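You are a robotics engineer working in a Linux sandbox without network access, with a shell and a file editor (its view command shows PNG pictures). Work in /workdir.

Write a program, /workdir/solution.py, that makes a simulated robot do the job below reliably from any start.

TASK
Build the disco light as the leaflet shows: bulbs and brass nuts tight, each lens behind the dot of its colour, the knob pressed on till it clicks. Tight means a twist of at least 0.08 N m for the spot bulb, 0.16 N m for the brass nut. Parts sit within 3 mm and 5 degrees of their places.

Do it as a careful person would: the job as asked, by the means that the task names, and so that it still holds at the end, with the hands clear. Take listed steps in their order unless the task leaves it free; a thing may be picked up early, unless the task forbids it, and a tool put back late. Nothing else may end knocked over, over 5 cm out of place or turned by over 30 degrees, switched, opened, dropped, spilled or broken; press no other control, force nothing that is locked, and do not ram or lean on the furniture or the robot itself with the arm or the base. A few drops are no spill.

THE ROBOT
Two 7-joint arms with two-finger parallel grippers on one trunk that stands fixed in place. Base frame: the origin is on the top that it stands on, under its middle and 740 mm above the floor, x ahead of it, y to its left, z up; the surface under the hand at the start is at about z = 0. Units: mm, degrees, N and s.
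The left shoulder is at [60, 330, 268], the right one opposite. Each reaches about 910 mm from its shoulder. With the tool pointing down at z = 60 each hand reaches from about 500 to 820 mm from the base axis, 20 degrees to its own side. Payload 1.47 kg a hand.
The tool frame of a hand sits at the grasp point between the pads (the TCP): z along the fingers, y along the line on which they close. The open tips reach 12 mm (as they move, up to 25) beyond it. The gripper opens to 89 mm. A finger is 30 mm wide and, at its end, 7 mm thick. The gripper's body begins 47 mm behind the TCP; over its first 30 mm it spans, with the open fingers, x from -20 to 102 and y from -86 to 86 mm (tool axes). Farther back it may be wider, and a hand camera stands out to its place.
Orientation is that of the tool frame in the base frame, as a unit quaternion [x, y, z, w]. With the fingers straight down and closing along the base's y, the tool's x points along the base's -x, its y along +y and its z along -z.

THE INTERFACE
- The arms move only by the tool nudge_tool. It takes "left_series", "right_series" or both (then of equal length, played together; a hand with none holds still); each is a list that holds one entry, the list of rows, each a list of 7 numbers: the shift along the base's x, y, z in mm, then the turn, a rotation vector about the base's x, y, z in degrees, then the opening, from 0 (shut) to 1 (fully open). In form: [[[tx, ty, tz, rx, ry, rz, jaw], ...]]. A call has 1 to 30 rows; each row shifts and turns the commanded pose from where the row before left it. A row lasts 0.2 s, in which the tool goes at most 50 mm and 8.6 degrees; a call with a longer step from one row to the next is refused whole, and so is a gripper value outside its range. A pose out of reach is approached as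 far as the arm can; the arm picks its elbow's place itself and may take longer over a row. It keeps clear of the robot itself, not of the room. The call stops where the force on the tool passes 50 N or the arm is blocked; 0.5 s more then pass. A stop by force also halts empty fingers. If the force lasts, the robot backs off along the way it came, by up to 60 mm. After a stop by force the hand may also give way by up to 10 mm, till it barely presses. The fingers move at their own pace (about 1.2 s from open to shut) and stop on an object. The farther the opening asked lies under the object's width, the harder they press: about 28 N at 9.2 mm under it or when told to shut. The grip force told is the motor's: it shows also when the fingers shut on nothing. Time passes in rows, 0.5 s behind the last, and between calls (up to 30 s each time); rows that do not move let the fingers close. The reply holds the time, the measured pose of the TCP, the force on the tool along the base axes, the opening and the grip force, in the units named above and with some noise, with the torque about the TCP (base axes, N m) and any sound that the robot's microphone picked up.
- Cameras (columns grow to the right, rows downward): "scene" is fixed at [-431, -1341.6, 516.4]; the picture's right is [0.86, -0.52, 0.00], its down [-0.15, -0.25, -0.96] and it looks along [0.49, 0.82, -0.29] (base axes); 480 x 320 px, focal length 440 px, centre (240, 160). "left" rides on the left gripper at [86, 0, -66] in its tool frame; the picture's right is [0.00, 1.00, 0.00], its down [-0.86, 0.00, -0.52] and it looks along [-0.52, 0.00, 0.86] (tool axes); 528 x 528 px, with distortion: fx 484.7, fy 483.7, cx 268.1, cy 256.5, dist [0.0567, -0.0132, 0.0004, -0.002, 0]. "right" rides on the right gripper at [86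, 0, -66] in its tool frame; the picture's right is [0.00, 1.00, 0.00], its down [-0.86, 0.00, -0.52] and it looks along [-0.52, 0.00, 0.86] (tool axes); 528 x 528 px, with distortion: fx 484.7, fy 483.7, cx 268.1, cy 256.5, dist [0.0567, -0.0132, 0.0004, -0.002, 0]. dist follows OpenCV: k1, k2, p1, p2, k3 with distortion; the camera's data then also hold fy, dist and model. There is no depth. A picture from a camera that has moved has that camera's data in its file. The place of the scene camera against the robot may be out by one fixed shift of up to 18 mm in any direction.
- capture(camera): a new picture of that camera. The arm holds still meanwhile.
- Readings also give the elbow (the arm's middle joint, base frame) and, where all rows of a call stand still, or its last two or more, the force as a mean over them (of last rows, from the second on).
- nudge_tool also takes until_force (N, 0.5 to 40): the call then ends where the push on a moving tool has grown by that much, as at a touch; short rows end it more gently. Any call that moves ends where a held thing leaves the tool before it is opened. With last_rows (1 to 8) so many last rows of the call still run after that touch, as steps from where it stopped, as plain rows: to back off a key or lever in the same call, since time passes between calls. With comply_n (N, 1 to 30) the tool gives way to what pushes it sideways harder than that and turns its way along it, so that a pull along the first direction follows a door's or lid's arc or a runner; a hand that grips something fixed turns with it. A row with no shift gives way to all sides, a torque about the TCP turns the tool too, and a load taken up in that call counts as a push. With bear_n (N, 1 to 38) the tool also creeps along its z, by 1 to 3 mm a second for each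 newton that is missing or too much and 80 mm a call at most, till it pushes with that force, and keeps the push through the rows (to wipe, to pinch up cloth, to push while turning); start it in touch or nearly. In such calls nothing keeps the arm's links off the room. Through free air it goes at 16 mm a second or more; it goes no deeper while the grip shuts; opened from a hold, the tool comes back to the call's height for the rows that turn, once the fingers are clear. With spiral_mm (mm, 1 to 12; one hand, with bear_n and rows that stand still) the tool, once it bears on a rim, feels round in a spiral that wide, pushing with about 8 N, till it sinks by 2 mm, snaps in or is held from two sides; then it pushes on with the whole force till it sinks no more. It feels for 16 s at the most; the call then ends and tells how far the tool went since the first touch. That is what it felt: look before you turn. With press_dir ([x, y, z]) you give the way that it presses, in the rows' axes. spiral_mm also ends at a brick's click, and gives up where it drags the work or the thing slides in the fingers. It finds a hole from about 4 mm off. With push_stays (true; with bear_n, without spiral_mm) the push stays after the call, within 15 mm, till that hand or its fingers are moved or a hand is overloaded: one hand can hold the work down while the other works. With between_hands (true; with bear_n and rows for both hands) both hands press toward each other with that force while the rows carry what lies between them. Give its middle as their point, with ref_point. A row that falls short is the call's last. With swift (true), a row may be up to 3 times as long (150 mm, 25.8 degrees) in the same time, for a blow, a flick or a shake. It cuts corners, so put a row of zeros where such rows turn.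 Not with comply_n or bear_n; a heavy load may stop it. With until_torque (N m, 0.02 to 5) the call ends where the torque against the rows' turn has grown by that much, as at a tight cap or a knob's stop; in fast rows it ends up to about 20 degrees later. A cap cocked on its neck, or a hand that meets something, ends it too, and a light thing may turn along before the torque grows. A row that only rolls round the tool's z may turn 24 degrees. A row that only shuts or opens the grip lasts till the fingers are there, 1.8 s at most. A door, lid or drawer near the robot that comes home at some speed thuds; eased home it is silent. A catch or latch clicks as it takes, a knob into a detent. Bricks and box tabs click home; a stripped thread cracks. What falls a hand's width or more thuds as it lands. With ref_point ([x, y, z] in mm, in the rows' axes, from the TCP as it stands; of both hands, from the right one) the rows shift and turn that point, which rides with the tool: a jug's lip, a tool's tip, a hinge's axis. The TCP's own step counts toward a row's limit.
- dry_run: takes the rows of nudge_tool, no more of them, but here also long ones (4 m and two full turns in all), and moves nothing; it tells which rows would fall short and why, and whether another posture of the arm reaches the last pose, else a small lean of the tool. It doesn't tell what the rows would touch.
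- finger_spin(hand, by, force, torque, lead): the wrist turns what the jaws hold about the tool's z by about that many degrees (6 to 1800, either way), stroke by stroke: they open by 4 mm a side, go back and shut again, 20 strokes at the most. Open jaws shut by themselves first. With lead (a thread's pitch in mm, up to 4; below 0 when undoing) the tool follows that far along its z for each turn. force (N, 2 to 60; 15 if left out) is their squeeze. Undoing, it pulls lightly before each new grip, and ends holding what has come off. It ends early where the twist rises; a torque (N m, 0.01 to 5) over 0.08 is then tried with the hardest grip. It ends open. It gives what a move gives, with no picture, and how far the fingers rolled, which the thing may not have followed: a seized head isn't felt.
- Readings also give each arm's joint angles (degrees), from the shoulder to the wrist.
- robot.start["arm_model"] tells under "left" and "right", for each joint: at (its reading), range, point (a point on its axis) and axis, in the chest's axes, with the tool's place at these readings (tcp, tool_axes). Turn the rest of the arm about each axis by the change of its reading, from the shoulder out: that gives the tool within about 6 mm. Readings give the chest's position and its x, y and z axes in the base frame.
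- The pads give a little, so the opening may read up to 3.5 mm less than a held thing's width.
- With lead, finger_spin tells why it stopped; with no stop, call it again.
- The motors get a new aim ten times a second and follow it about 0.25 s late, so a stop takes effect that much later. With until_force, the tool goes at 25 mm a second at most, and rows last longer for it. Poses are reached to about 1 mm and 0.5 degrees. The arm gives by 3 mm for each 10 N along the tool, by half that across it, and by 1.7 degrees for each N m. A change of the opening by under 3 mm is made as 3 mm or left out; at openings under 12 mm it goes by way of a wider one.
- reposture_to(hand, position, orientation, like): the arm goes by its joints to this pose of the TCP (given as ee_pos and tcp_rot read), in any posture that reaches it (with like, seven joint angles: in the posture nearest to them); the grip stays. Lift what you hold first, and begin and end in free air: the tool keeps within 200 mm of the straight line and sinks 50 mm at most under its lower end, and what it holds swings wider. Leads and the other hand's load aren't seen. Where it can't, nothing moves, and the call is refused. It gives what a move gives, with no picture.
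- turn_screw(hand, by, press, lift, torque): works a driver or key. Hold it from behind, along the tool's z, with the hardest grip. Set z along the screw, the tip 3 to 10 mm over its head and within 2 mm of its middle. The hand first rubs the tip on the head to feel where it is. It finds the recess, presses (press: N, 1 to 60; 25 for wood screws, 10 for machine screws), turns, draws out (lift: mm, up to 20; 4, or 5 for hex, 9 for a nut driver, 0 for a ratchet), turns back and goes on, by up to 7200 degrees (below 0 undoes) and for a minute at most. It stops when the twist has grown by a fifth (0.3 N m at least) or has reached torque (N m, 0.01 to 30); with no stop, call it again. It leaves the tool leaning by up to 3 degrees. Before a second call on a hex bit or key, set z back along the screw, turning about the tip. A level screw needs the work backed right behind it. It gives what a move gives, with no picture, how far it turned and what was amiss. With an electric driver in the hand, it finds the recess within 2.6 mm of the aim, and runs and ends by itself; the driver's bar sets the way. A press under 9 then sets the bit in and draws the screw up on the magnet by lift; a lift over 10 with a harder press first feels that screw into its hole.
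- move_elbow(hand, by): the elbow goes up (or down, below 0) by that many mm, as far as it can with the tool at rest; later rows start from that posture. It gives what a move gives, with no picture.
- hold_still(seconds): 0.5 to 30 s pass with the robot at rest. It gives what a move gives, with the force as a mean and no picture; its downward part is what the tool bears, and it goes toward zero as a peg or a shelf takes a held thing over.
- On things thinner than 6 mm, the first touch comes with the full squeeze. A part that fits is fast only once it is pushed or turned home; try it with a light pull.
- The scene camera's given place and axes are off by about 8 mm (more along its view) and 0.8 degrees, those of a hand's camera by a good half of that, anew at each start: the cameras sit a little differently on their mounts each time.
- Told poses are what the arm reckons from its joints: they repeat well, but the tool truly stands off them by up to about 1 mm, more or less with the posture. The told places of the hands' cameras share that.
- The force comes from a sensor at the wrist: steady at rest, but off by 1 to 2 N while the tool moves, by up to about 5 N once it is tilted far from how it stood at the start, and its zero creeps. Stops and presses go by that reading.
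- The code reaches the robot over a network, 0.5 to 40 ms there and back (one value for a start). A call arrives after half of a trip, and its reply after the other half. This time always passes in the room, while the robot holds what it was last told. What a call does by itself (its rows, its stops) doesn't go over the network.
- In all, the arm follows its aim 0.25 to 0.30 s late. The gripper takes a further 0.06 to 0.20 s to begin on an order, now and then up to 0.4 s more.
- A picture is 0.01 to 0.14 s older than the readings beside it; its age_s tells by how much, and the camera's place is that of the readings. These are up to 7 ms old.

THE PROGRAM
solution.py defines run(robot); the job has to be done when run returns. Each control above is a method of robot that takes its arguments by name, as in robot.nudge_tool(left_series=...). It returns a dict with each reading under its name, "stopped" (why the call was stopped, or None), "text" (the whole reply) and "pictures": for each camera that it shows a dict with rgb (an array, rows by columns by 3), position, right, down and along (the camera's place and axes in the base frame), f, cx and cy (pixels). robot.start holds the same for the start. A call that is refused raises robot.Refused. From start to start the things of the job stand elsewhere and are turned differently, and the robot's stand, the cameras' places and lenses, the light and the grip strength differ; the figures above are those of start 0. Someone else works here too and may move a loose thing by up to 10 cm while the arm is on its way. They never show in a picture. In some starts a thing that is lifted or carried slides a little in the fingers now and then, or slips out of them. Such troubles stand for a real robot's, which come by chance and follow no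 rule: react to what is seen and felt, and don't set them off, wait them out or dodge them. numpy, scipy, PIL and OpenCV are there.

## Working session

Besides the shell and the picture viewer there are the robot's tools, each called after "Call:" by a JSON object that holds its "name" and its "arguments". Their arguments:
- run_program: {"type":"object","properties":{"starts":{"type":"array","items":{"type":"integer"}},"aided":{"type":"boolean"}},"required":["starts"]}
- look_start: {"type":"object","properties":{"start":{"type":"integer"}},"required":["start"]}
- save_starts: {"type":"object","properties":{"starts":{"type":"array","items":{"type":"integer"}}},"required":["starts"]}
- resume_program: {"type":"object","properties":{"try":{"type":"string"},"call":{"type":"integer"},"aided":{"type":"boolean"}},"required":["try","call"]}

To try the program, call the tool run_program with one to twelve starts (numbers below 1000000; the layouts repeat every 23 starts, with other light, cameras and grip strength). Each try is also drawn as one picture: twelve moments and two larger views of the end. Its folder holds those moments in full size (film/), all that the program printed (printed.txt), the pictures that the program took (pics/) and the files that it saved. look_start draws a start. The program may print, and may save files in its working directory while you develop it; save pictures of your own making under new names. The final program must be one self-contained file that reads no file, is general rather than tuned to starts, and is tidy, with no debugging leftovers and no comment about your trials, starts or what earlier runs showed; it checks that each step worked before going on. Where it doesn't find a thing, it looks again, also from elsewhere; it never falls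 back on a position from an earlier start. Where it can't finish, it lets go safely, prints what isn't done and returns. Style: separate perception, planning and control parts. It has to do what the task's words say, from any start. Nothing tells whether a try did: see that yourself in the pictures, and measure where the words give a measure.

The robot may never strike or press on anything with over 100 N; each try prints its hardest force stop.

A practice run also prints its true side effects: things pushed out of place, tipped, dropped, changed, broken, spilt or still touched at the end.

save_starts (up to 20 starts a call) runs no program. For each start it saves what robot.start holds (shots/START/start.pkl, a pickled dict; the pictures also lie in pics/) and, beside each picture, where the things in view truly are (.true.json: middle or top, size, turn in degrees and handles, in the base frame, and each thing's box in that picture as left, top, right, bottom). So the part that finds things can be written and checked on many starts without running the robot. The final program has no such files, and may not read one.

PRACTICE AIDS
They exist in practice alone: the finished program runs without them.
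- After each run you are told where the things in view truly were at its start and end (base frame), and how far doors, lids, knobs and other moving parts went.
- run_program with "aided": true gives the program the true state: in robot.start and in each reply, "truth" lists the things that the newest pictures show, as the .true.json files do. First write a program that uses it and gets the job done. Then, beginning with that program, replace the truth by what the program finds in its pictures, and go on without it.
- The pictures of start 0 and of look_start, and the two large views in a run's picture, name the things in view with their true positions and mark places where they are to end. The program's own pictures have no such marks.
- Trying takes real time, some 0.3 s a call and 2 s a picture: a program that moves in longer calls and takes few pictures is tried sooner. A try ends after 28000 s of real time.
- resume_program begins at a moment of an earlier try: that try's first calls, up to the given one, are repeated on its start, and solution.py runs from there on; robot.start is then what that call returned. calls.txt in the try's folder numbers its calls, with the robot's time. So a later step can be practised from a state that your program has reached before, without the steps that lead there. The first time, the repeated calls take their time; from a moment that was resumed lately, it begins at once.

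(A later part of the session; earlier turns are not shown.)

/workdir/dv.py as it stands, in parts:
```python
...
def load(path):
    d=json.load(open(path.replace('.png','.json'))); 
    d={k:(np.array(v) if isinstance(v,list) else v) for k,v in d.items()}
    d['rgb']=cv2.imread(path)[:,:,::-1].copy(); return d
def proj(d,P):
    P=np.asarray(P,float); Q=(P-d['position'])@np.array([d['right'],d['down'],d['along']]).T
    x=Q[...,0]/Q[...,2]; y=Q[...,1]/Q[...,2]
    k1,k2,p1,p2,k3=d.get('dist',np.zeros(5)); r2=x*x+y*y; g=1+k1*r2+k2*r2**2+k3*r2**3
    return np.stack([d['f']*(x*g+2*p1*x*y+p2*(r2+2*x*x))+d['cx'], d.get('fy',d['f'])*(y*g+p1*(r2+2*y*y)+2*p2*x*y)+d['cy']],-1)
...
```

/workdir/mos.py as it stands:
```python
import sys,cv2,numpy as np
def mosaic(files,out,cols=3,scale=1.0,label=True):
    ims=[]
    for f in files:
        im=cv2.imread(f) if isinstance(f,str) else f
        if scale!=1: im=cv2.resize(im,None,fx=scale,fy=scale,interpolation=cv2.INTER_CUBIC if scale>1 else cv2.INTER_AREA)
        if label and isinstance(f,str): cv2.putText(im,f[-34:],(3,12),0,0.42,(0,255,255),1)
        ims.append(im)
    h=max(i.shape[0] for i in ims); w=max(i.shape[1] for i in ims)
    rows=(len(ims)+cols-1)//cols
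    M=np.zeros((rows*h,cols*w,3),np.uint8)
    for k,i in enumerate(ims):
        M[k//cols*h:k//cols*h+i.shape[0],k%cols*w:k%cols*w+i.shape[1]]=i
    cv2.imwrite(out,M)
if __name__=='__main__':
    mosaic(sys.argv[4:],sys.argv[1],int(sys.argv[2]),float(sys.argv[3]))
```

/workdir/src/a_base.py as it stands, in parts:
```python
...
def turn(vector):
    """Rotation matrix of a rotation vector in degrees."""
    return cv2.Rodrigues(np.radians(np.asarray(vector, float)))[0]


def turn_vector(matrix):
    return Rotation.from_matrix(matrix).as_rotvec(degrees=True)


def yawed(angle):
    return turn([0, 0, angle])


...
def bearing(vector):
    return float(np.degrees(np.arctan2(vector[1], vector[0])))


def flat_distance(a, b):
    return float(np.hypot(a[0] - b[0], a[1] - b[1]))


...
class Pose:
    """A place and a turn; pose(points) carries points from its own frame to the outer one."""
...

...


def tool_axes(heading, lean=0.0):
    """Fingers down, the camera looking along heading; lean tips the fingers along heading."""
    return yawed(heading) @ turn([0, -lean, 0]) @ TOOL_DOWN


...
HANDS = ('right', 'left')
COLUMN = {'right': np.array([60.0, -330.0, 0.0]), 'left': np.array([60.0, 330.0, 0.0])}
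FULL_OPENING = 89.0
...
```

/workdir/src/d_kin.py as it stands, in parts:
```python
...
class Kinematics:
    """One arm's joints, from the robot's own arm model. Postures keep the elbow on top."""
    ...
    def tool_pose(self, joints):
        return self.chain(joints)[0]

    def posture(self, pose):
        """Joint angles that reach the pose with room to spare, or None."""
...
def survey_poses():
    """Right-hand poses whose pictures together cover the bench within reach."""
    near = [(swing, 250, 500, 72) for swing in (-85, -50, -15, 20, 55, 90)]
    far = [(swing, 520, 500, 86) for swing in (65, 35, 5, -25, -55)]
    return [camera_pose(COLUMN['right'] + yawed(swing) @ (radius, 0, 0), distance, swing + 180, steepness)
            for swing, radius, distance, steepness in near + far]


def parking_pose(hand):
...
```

```bash
cd /workdir; sed -n '/def run/,$p' runs/010_start1/solution.py | head -90; cut -c1-330 runs/010_start1/printed.txt | head -40
```

```text
def run(robot):
    b=Bot(robot); setup(b)
    rep(b,'left',[350,330,350],Rz(180)@DOWN)
    pick(b,[214,-487],30,135,45,10); j=10/89
    rep(b,'right',CW(37.5,-42,260),Rz(188)@DOWN,True)
    down(b,160,j,'')
    down(b,25,j,'ins',step=2,until_force=8)
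    for i in range(8):
        r=down(b,1.5,j,'ins',step=1,until_force=25)
        if abs(r['right_ft_force'][2])>25 or r['stopped']: break
    tr(b,'speed knob')
    grip(b,40,'rel'); down(b,-170,40/89,''); tr(b,'speed knob')
    for xy,x in (([143,-34],75),([130,25],0),([118,84],-75)):
        pick(b,xy,76,280,56,28); j=28/89
        rep(b,'right',CW(x,20,260),Rz(188+60)@DOWN,True)
        down(b,118,j,'')
        down(b,30,j,'ins',step=2,until_force=5)
        for i in range(3):
            show(b,robot.finger_spin(hand='right',by=1500,force=15,torque=0.12,lead=2.82),'spin'); tr(b,'spot bulb')
            if b.last['stopped']: break
        down(b,-140,57/89,'')
    for xy,x in (([358,-474],75),([357,-548],0),([409,-624],-75)):
        pick(b,xy,72,100,75,42,top=280); j=42/89
        rep(b,'right',CW(x,20,280),Rz(98)@DOWN,True)
        down(b,75,j,''); 
        if x==0: tr(b,'lamp barrel')
        down(b,65,j,'');
        down(b,25,j,'ins',step=3,until_force=6)
        grip(b,66,'rel'); down(b,-150,66/89,''); tr(b,'lamp barrel')
    for xy,x,n in (([275,-465],0,'green'),([216,-560],75,'blue'),([287,-665],-75,'red')):
        pick(b,xy,36,135,62,32); j=32/89
        rep(b,'right',CW(x,20,260),Rz(98)@DOWN,True)
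        down(b,88,j,''); 
        if x==0: tr(b,'green lens')
        down(b,25,j,'ins',step=3,until_force=6)
        grip(b,56,'rel'); down(b,-110,56/89,''); tr(b,n+' lens')
    pick(b,[406,106],31,243,80,48); j=48/89; tr(b,'front plate')
    rep(b,'right',CW(0,20,260),Rz(277.78)@DOWN,True)
    down(b,85,j,''); tr(b,'front plate')
    down(b,35,j,'ins',step=3,until_force=6)
    grip(b,72,'rel'); down(b,-110,72/89,''); tr(b,'front plate')
    pick(b,[144,-559],29,110,45,14); j=14/89
    rep(b,'right',CW(-135,20,260),Rz(250)@DOWN,True)
    down(b,76,j,''); tr(b,'brass nut')
    down(b,20,j,'ins',step=2,until_force=5); tr(b,'brass nut')
    for i in range(8):
        show(b,robot.finger_spin(hand='right',by=720,force=15,torque=0.24,lead=1.0),'spin'); tr(b,'brass nut')
        if b.last['stopped']: break
    down(b,-100,42/89,'')
rep [350 330 350] [  0. -36.   0. 129.   0.  87.   0.] True -> [349.7, 329.9, 349.9] [-0.1, -36.5, 0.2, 129.1, 0.0, 87.3, 0.0] 3.5 None
grip: stop=None p=[213.9, -487.0, 29.8] F=[-0.2, 0.0, -0.1] Tz=0.0 w=21.2 q7=0.2 {}
ins: stop=stopped in row 12 (right hand): the force on the tool changed by as mu p=[286.4, -296.5, 83.1] F=[0.0, 0.3, 0.6] Tz=0.0 w=21.2 q7=0.3 {}
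ins: stop=None p=[286.5, -296.5, 83.0] F=[-2.3, 0.3, 5.8] Tz=0.0 w=21.2 q7=0.2 {}
ins: stop=None p=[286.5, -296.5, 83.0] F=[-0.9, 0.0, 6.8] Tz=0.0 w=21.2 q7=0.3 {}
ins: stop=None p=[286.6, -296.4, 82.8] F=[-3.7, -0.3, 12.8] Tz=0.0 w=21.2 q7=0.3 {}
ins: stop=None p=[286.6, -296.4, 82.8] F=[-5.3, -0.8, 15.7] Tz=0.01 w=21.2 q7=0.3 {}
ins: stop=None p=[286.5, -296.1, 81.8] F=[-8.2, 2.1, 18.8] Tz=0.03 w=21.2 q7=0.1 {'heard': 'snap'}
ins: stop=None p=[287.1, -296.4, 80.8] F=[-7.8, 1.9, 19.2] Tz=0.03 w=21.2 q7=0.0 {}
ins: stop=None p=[287.0, -296.2, 79.7] F=[-6.6, -1.3, 19.6] Tz=0.03 w=21.2 q7=0.2 {}
ins: stop=None p=[287.9, -296.1, 78.0] F=[-5.4, 1.9, 18.9] Tz=0.03 w=21.2 q7=0.1 {}
   truth [([286.0, -296.0, 62.0], 51.0, 0, [52.0, 71.0])]
rel: stop=None p=[287.9, -296.1, 77.8] F=[-0.2, 0.3, 0.2] Tz=0.0 w=40.3 q7=0.1 {}
   truth [([286.0, -296.0, 62.0], 51.0, 0, [52.0, 71.0])]
grip: stop=None p=[142.9, -33.9, 75.7] F=[-0.1, 0.2, 0.2] Tz=0.01 w=38.9 q7=-26.9 {}
ins: stop=stopped in row 8 (right hand): the force on the tool changed by as muc p=[351.9, -325.7, 128.5] F=[-0.4, 0.2, 0.8] Tz=0.0 w=38.9 q7=-66.3 {}
spin: stop=the twist at the wrist rose to the torque asked for p=[352.5, -325.1, 120.9] F=[-0.2, 0.2, 0.4] Tz=0.0 w=57.5 q7=48.0 {'fingers rolled': 1067.0, 'strokes': 8}
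   truth [([118.0, 84.0, 38.0], 12.0, 0, [6.0, 70.0]), ([130.0, 25.0, 38.0], 12.0, 0, [6.0, 70.0]), ([352.0, -325.0, 83.0], -11.0, 0, [51.0, 115.0])]
grip: stop=None p=[130.6, 24.8, 76.4] F=[0.2, 0.1, 0.2] Tz=0.0 w=38.9 q7=-21.7 {}
ins: stop=stopped in row 8 (right hand): the force on the tool changed by as muc p=[342.0, -250.9, 129.2] F=[0.1, 0.2, 0.7] Tz=0.01 w=38.9 q7=-52.0 {}
spin: stop=the twist at the wrist rose to the torque asked for p=[342.4, -251.0, 121.9] F=[-0.2, -0.2, 0.1] Tz=0.0 w=57.5 q7=62.6 {'fingers rolled': 1073.0, 'strokes': 8}
   truth [([118.0, 83.0, 38.0], 12.0, 0, [6.0, 70.0]), ([342.0, -251.0, 83.0], -10.0, 0, [51.0, 115.0]), ([352.0, -325.0, 83.0], -11.0, 0, [51.0, 115.0])]
grip: stop=None p=[118.0, 84.3, 76.1] F=[-0.6, 0.1, 1.1] Tz=0.0 w=38.9 q7=-17.6 {}
ins: stop=stopped in row 8 (right hand): the force on the tool changed by as muc p=[331.8, -175.8, 128.9] F=[0.8, 0.8, -2.4] Tz=0.01 w=38.9 q7=-38.8 {}
spin: stop=the twist at the wrist rose to the torque asked for p=[331.3, -176.6, 121.5] F=[-0.2, 0.2, 0.4] Tz=-0.01 w=57.1 q7=123.2 {'fingers rolled': 1089.0, 'strokes': 8}
   truth [([331.0, -177.0, 82.0], -79.0, 0, [50.0, 114.0]), ([341.0, -251.0, 83.0], -10.0, 0, [51.0, 115.0]), ([352.0, -325.0, 83.0], -11.0, 0, [51.0, 115.0])]
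grip: stop=None p=[357.9, -474.0, 72.0] F=[-0.4, 0.2, 0.3] Tz=0.0 w=50.8 q7=54.4 {}
ins: stop=stopped in row 9 (right hand): the force on the tool changed by as muc p=[352.4, -325.4, 122.1] F=[-1.0, 0.3, 1.4] Tz=-0.01 w=50.8 q7=81.8 {}
rel: stop=None p=[352.4, -325.5, 122.1] F=[-0.4, 0.3, 0.8] Tz=-0.01 w=65.5 q7=81.8 {}
   truth [([352.0, -325.0, 88.0], -3.0, 0, [50.0, 126.0]), ([357.0, -548.0, 38.0], 0.0, 0, [0.0, 76.0]), ([409.0, -624.0, 38.0], -16.0, 0, [0.0, 76.0])]
grip: stop=None p=[357.5, -547.7, 72.1] F=[-0.6, 0.5, 1.0] Tz=-0.01 w=51.2 q7=43.9 {}
   truth [([352.0, -325.0, 88.0], -3.0, 0, [50.0, 126.0]), ([342.0, -251.0, 171.0], -2.0, 0, [132.0, 209.0]), ([409.0, -624.0, 38.0], -16.0, 0, [0.0, 76.0])]
ins: stop=stopped in row 9 (right hand): the force on the tool changed by as muc p=[342.0, -251.2, 122.2] F=[-0.6, 0.5, 1.1] Tz=-0.01 w=51.2 q7=95.7 {}
rel: stop=None p=[342.0, -251.2, 122.2] F=[-0.3, 0.6, 0.6] Tz=0.0 w=66.4 q7=95.7 {}
   truth [([352.0, -325.0, 88.0], -3.0, 0, [50.0, 126.0]), ([342.0, -251.0, 88.0], -2.0, 0, [50.0, 126.0]), ([409.0, -624.0, 38.0], -16.0, 0, [0.0, 76.0])]
grip: stop=None p=[409.0, -623.6, 72.2] F=[-0.1, 0.2, 0.5] Tz=-0.01 w=52.1 q7=38.9 {}
ins: stop=stopped in row 9 (right hand): the force on the tool changed by as muc p=[331.8, -175.9, 122.1] F=[-1.0, 0.8, 0.7] Tz=-0.02 w=52.1 q7=111.5 {}
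rel: stop=None p=[332.6, -176.7, 122.1] F=[-0.3, 0.7, 0.4] Tz=-0.01 w=65.9 q7=111.3 {}
   truth [([352.0, -325.0, 88.0], -3.0, 0, [50.0, 126.0]), ([342.0, -251.0, 88.0], -2.0, 0, [50.0, 126.0]), ([332.0, -177.0, 88.0], -18.0, 0, [50.0, 126.0])]
grip: stop=None p=[274.7, -464.9, 35.8] F=[-0.3, 0.4, 0.7] Tz=0.0 w=42.0 q7=13.5 {}
```

```bash
cd /workdir; cat > src/e_control.py <<'E'

# ======================================================================================
# Control
# ======================================================================================


class Arm:
    """Moves one arm and its fingers, and keeps what the robot last told of them."""

    def __init__(self, robot, hand):
        self.robot, self.hand = robot, hand
        self.reply = robot.start
        self.kinematics = Kinematics(hand, robot.start['arm_model'][hand],
                                     np.array(robot.start['chest position']))
        self.aim = self.pose
        self.opening = FULL_OPENING

    def reading(self, name):
        return self.reply[f'{self.hand}_{name}']

    @property
    def pose(self):
        return Pose(self.reading('ee_pos'), Rotation.from_quat(self.reading('tcp_rot')).as_matrix())

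    @property
    def joints(self):
        return np.array(self.reading('joint angles'), float)

    @property
    def width(self):
        return float(self.reading('gripper_width'))

    def heard(self, sound):
        return sound in str(self.reply.get('heard'))

    def _take(self, reply, aim=None):
        """Keep a reply. Rows count from the commanded pose, which the readings only scatter round."""
        self.reply = reply
        if aim is None or reply['stopped'] or np.linalg.norm(aim.place - self.pose.place) > 6:
            self.aim = self.pose
        else:
            self.aim = between(aim, self.pose, 0.3)
        return not reply['stopped']

    def _rows(self, rows, aim, **options):
        series = [[[*map(float, row), self.opening / FULL_OPENING] for row in rows]]
        return self._take(self.robot.nudge_tool(**{f'{self.hand}_series': series}, **options), aim)

    def move(self, target, step=30.0, **options):
        """Go straight to the target; False if something stopped the tool on the way."""
        start = self.aim
        whole = np.r_[target.place - start.place, turn_vector(target.axes @ start.axes.T)]
        count = int(max(np.linalg.norm(whole[:3]) / step, np.linalg.norm(whole[3:]) / 7)) + 1
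        for done in range(0, count, 30):
            rows = min(30, count - done)
            if not self._rows([whole / count] * rows, between(start, target, (done + rows) / count), **options):
                return False
        return True

    def feel(self, target, force, step=3.0):
        """Go toward the target until the push has grown by force; True at a touch."""
        return not self.move(target, step, until_force=force)

    def grip(self, opening):
        self.opening = float(np.clip(opening, 0, FULL_OPENING))
        self._rows([np.zeros(6)], self.aim)

    def swing(self, pose, joints):
        """Go by the joints; False if the robot refuses or is stopped."""
        try:
            reply = self.robot.reposture_to(
                hand=self.hand, position=pose.place.tolist(), like=joints.tolist(),
                orientation=Rotation.from_matrix(pose.axes).as_quat().tolist())
        except self.robot.Refused:
            return False
        return self._take(reply, pose)

    def picture(self):
        return self.robot.capture(camera=self.hand)['pictures'][self.hand]
E
python3 - <<'E'
import re
s=open('/workdir/src/a_base.py').read()
s=s.replace('''def tool_axes(heading''','''def between(start, end, share):
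    return Pose(start.place + share * (end.place - start.place),
                turn(share * turn_vector(end.axes @ start.axes.T)) @ start.axes)


def tool_axes(heading''')
open('/workdir/src/a_base.py','w').write(s)
s=open('/workdir/src/d_kin.py').read()
s=s[:s.index('def parking_pose')]+'''def parking_pose(hand):
    """Out of the other arm's way: the right arm swung aside, the left drawn in over its column."""
    swing, radius, height = (-88, 400, 360) if hand == 'right' else (10, 180, 430)
    return Pose(COLUMN[hand] + yawed(swing) @ (radius, 0, height), tool_axes(swing + 180))
'''
open('/workdir/src/d_kin.py','w').write(s)
E
cat > dev_survey.py <<'E'

import pickle
def run(robot):
    A={h:Arm(robot,h) for h in HANDS}; log=[]; truth={}
    def travel(h,pose):
        a=A[h]; q1=a.kinematics.posture(pose)
        if q1 is None: print('no ik',h,np.round(pose.place)); return False
        q0=a.joints; n=int(np.abs(q1-q0)[0]/50)+1
        for i in range(1,n+1):
            q=q0+(q1-q0)*i/n; p=pose if i==n else a.kinematics.tool_pose(q)
            if not a.swing(p,q): print('refused/stopped',h,np.round(p.place),np.round(q),a.reply['stopped']); return False
        return True
    def cap(h,tag):
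        r=robot.capture(camera=h); a=A[h]
        log.append(dict(tag=tag,hand=h,pic=r['pictures'][h],p=a.pose.place,R=a.pose.axes,w=a.width,truth=r['truth']))
        for t in r['truth']: truth[t['name'],round(t['centre'][0]/8),round(t['centre'][1]/8)]=t
    a=A['left']; a.move(Pose([*a.pose.place[:2],400],a.pose.axes))
    travel('left',parking_pose('left'))
    a=A['right']; a.move(Pose([*a.pose.place[:2],390],a.pose.axes))
    for p in survey_poses():
        if travel('right',p): cap('right','survey')
    c=[t for t in truth.values() if t['name']=='disco light case'][0]; mid=np.array([*c['centre'][:2],0])
    h='right'
    sw=bearing(mid-COLUMN[h]); r=max(250,flat_distance(mid,COLUMN[h]))
    for z,offs in ((320,(-120,0,120)),(215,(120,40,-40,-120))):
        for off in offs:
            if travel(h,Pose(COLUMN[h]+yawed(sw)@(r,0,z),tool_axes(sw+180+off))): cap(h,'calib')
    travel(h,Pose(COLUMN[h]+yawed(sw)@(r,0,330),tool_axes(sw+180)))
    pickle.dump(log,open('log.pkl','wb'))
E
cat src/a_base.py src/d_kin.py src/e_control.py dev_survey.py > solution.py
```

```text
(no output)
```

Call:
{"name": "run_program", "arguments": {"starts": [7,22,12], "aided": true}}

```text
start 7: the program ran to its end; ended at 48 s after 41 calls; force stops 0; side effects: none; picture: runs/012_start7/film.png
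truly, at the start (base frame, mm): disco light case middle [303.0, -187.0, 73.0], turned -55.0 degrees; lamp barrel middle [520.0, -282.0, 38.0], turned 15.0 degrees; red lens middle [598.0, -427.0, 14.0], turned 15.0 degrees; lamp barrel middle [608.0, -315.0, 38.0], turned 24.0 degrees; green lens middle [450.0, -345.0, 14.0], turned 51.0 degrees; lamp barrel middle [695.0, -385.0, 38.0], turned 40.0 degrees; blue lens middle [423.0, -435.0, 14.0], turned 26.0 degrees; front plate middle [62.0, 84.0, 16.0], turned -47.0 degrees; spot bulb middle [-3.0, -142.0, 38.0], turned 62.0 degrees; spot bulb middle [50.0, -170.0, 38.0], turned 62.0 degrees; spot bulb middle [103.0, -199.0, 38.0], turned 62.0 degrees; brass nut middle [285.0, -431.0, 8.0], turned 32.0 degrees; brass nut middle [521.0, -492.0, 8.0], turned 48.0 degrees; speed knob middle [377.0, -389.0, 10.0], turned 9.0 degrees; leaflet middle [506.0, -23.0, 133.0], turned -48.0 degrees
truly, at the end (base frame, mm): disco light case middle [303.0, -187.0, 73.0], turned -55.0 degrees; lamp barrel middle [520.0, -282.0, 38.0], turned 15.0 degrees; red lens middle [598.0, -427.0, 14.0], turned 15.0 degrees; lamp barrel middle [608.0, -315.0, 38.0], turned 24.0 degrees; green lens middle [450.0, -345.0, 14.0], turned 51.0 degrees; lamp barrel middle [695.0, -385.0, 38.0], turned 40.0 degrees; blue lens middle [423.0, -435.0, 14.0], turned 26.0 degrees; front plate middle [62.0, 84.0, 16.0], turned -47.0 degrees; spot bulb middle [-3.0, -142.0, 38.0], turned 62.0 degrees; spot bulb middle [50.0, -170.0, 38.0], turned 62.0 degrees; spot bulb middle [103.0, -199.0, 38.0], turned 62.0 degrees; brass nut middle [285.0, -431.0, 8.0], turned 32.0 degrees; brass nut middle [521.0, -492.0, 8.0], turned 48.0 degrees; speed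 knob middle [377.0, -389.0, 10.0], turned 9.0 degrees; leaflet middle [506.0, -23.0, 133.0], turned -48.0 degrees; bulb block middle [50.0, -170.0, 13.0], turned -28.0 degrees

start 22: the program ran to its end; ended at 47 s after 41 calls; force stops 0; side effects: none; picture: runs/012_start22/film.png
truly, at the start (base frame, mm): disco light case middle [203.0, -202.0, 73.0], turned -87.0 degrees; lamp barrel middle [320.0, -425.0, 38.0], turned -7.0 degrees; red lens middle [191.0, -586.0, 14.0], turned -22.0 degrees; lamp barrel middle [307.0, -510.0, 38.0], turned 4.0 degrees; green lens middle [341.0, -332.0, 14.0], turned 11.0 degrees; lamp barrel middle [392.0, -588.0, 38.0], turned 26.0 degrees; blue lens middle [209.0, -468.0, 14.0], turned 6.0 degrees; front plate middle [316.0, 169.0, 16.0], turned -104.0 degrees; spot bulb middle [165.0, 142.0, 38.0], turned 6.0 degrees; spot bulb middle [172.0, 82.0, 38.0], turned 6.0 degrees; spot bulb middle [179.0, 22.0, 38.0], turned 6.0 degrees; brass nut middle [149.0, -492.0, 8.0], turned 13.0 degrees; brass nut middle [59.0, -498.0, 8.0], turned 27.0 degrees; speed knob middle [135.0, -398.0, 10.0], turned -10.0 degrees; leaflet middle [539.0, -267.0, 133.0], turned -82.0 degrees; plate rest middle [316.0, 169.0, 7.0], turned -104.0 degrees
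truly, at the end (base frame, mm): disco light case middle [203.0, -202.0, 73.0], turned -87.0 degrees; lamp barrel middle [320.0, -425.0, 38.0], turned -7.0 degrees; red lens middle [191.0, -586.0, 14.0], turned -22.0 degrees; lamp barrel middle [307.0, -510.0, 38.0], turned 4.0 degrees; green lens middle [341.0, -332.0, 14.0], turned 11.0 degrees; lamp barrel middle [392.0, -588.0, 38.0], turned 26.0 degrees; blue lens middle [209.0, -468.0, 14.0], turned 6.0 degrees; front plate middle [316.0, 169.0, 16.0], turned -104.0 degrees; spot bulb middle [165.0, 142.0, 38.0], turned 6.0 degrees; spot bulb middle [172.0, 82.0, 38.0], turned 6.0 degrees; spot bulb middle [179.0, 22.0, 38.0], turned 6.0 degrees; brass nut middle [149.0, -492.0, 8.0], turned 13.0 degrees; brass nut middle [59.0, -498.0, 8.0], turned 27.0 degrees; speed knob middle [135.0, -398.0, 10.0], turned -10.0 degrees; leaflet middle [539.0, -267.0, 133.0], turned -82.0 degrees; bulb block middle [172.0, 82.0, 13.0], turned -84.0 degrees

start 12: the program ran to its end; ended at 50 s after 42 calls; force stops 0; side effects: none; picture: runs/012_start12/film.png
truly, at the start (base frame, mm): disco light case middle [330.0, -146.0, 73.0], turned -45.0 degrees; lamp barrel middle [544.0, -201.0, 38.0], turned 46.0 degrees; red lens middle [573.0, -516.0, 14.0], turned 18.0 degrees; lamp barrel middle [610.0, -303.0, 38.0], turned 62.0 degrees; green lens middle [302.0, -346.0, 14.0], turned 44.0 degrees; lamp barrel middle [632.0, -422.0, 38.0], turned 36.0 degrees; blue lens middle [348.0, -405.0, 14.0], turned 52.0 degrees; front plate middle [132.0, 121.0, 16.0], turned -40.0 degrees; spot bulb middle [41.0, -131.0, 38.0], turned 60.0 degrees; spot bulb middle [93.0, -161.0, 38.0], turned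 60.0 degrees; spot bulb middle [145.0, -191.0, 38.0], turned 60.0 degrees; brass nut middle [372.0, -465.0, 8.0], turned 59.0 degrees; brass nut middle [415.0, -490.0, 8.0], turned 37.0 degrees; speed knob middle [438.0, -375.0, 10.0], turned 78.0 degrees; leaflet middle [653.0, -35.0, 133.0], turned -44.0 degrees; bulb block middle [93.0, -161.0, 13.0], turned -30.0 degrees
truly, at the end (base frame, mm): disco light case middle [330.0, -146.0, 73.0], turned -45.0 degrees; lamp barrel middle [544.0, -201.0, 38.0], turned 46.0 degrees; red lens middle [573.0, -516.0, 14.0], turned 18.0 degrees; lamp barrel middle [610.0, -303.0, 38.0], turned 62.0 degrees; green lens middle [302.0, -346.0, 14.0], turned 44.0 degrees; lamp barrel middle [632.0, -422.0, 38.0], turned 36.0 degrees; blue lens middle [348.0, -405.0, 14.0], turned 52.0 degrees; front plate middle [132.0, 121.0, 16.0], turned -40.0 degrees; spot bulb middle [41.0, -131.0, 38.0], turned 60.0 degrees; spot bulb middle [93.0, -161.0, 38.0], turned 60.0 degrees; spot bulb middle [145.0, -191.0, 38.0], turned 60.0 degrees; brass nut middle [372.0, -465.0, 8.0], turned 59.0 degrees; brass nut middle [415.0, -490.0, 8.0], turned 37.0 degrees; speed knob middle [438.0, -375.0, 10.0], turned 78.0 degrees; bulb block middle [93.0, -161.0, 13.0], turned -30.0 degrees; leaflet middle [653.0, -35.0, 133.0], turned -44.0 degrees
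```

```bash
cd /workdir; cat runs/012_start*/printed.txt; python3 mos.py v/a.png 6 0.6 $(ls runs/012_start7/pics/*_right.png | tail -n +2)
```

```text
(no output)
```

View /workdir/v/a.png

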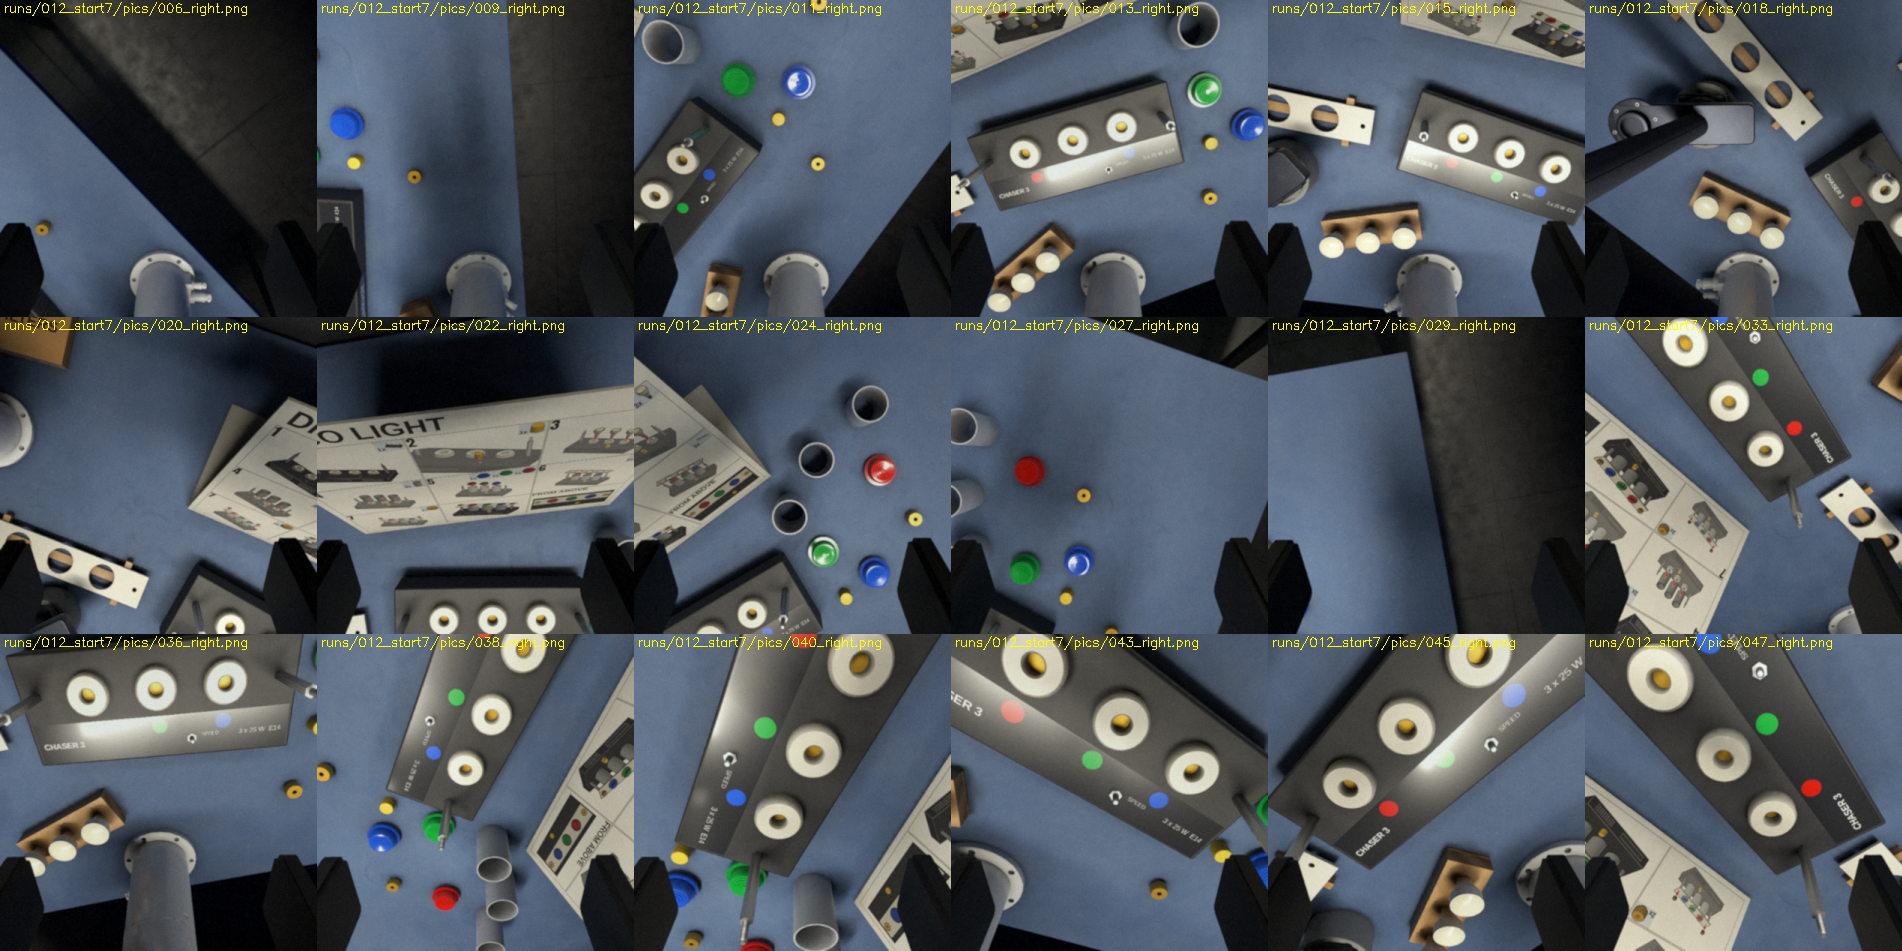

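```bash
cd /workdir; cat > cs.py <<'E'
import numpy as np,json,glob,pickle,cv2
from dv import load,proj
import collections
def table(rgb):
    p=rgb[::4,::4].reshape(-1,3).astype(float); m=(p[:,2]>1.25*p[:,0])&(p[:,2]>p[:,1])&(p[:,2]<2.3*p[:,0])&(p[:,2]>40)
    p=p[m]; L=p.sum(1); p=p[L>np.median(L)]; return np.median(p,0),m.mean()
S=collections.defaultdict(list); T=[]
spec={'red lens':(20,14),'green lens':(20,14),'blue lens':(20,14),'speed knob':(12,6),'brass nut':(5,7),'spot bulb':(66,12),'lamp barrel':(25,10),'bulb block':(13,5),'front plate':(18,0)}
for s in range(43):
    for c in('left','right'):
        f=f'shots/{s}/pics/000_{c}.png'; d=load(f); t,fr=table(d['rgb'])
        if fr<0.1: continue
        T.append(t)
        for th in json.load(open(f.replace('.png','.true.json')))['things']:
            if th['name'] not in spec or th['name']=='front plate': continue
            z,r=spec[th['name']]; u=proj(d,[*th['centre'][:2],z])
            if not(30<u[0]<500 and 30<u[1]<360): continue
            dist=np.linalg.norm(np.array([*th['centre'][:2],z])-d['position']); rp=r*484/dist*0.6
            m=np.zeros((528,528),'u1'); cv2.circle(m,(int(u[0]),int(u[1])),max(2,int(rp)),1,-1)
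            S[th['name']].append(np.median(d['rgb'][m>0],0)/t)
T=np.array(T); np.set_printoptions(precision=2,suppress=True,linewidth=150)
print('table',len(T),np.percentile(T,[0,10,50,90,100],axis=0).T, np.percentile(T/T[:,1:2],[0,10,50,90,100],axis=0).T)
for k,v in S.items():
    v=np.array(v); c=v/v.sum(1,keepdims=True)
    print(k,len(v),'med',np.median(v,0),'chroma5/50/95',*np.percentile(c,[5,50,95],axis=0),'L',np.percentile(v.mean(1),[5,50,95]))
E
python3 cs.py; python3 mos.py v/a.png 6 0.6 $(ls runs/012_start22/pics/*_right.png | tail -n +2)
```

```text
table 84 [[ 73.   82.   97.  113.  123. ]
 [ 84.   96.3 113.5 132.  143. ]
 [105.  122.  140.  163.  180. ]] [[0.79 0.83 0.86 0.89 0.94]
 [1.   1.   1.   1.   1.  ]
 [1.14 1.21 1.25 1.3  1.34]]
red lens 39 med [1.83 0.23 0.13] chroma5/50/95 [0.77 0.08 0.04] [0.85 0.1  0.05] [0.88 0.13 0.1 ] L [0.6  0.73 0.98]
blue lens 36 med [0.34 0.77 1.48] chroma5/50/95 [0.11 0.29 0.54] [0.13 0.3  0.57] [0.15 0.31 0.6 ] L [0.51 0.87 1.03]
brass nut 38 med [1.4  0.88 0.26] chroma5/50/95 [0.44 0.34 0.09] [0.54 0.35 0.1 ] [0.56 0.37 0.21] L [0.39 0.84 1.29]
lamp barrel 20 med [1.2  1.05 0.92] chroma5/50/95 [0.37 0.33 0.28] [0.38 0.33 0.29] [0.39 0.34 0.29] L [0.83 1.05 1.22]
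green lens 4 med [0.18 1.12 0.32] chroma5/50/95 [0.1  0.69 0.19] [0.11 0.7  0.19] [0.12 0.71 0.2 ] L [0.39 0.54 0.66]
speed knob 4 med [1.76 1.24 0.26] chroma5/50/95 [0.51 0.37 0.07] [0.54 0.38 0.08] [0.54 0.38 0.13] L [0.73 1.08 1.19]
spot bulb 2 med [0.88 0.76 0.62] chroma5/50/95 [0.27 0.32 0.26] [0.34 0.33 0.33] [0.4  0.34 0.41] L [0.24 0.75 1.26]
```

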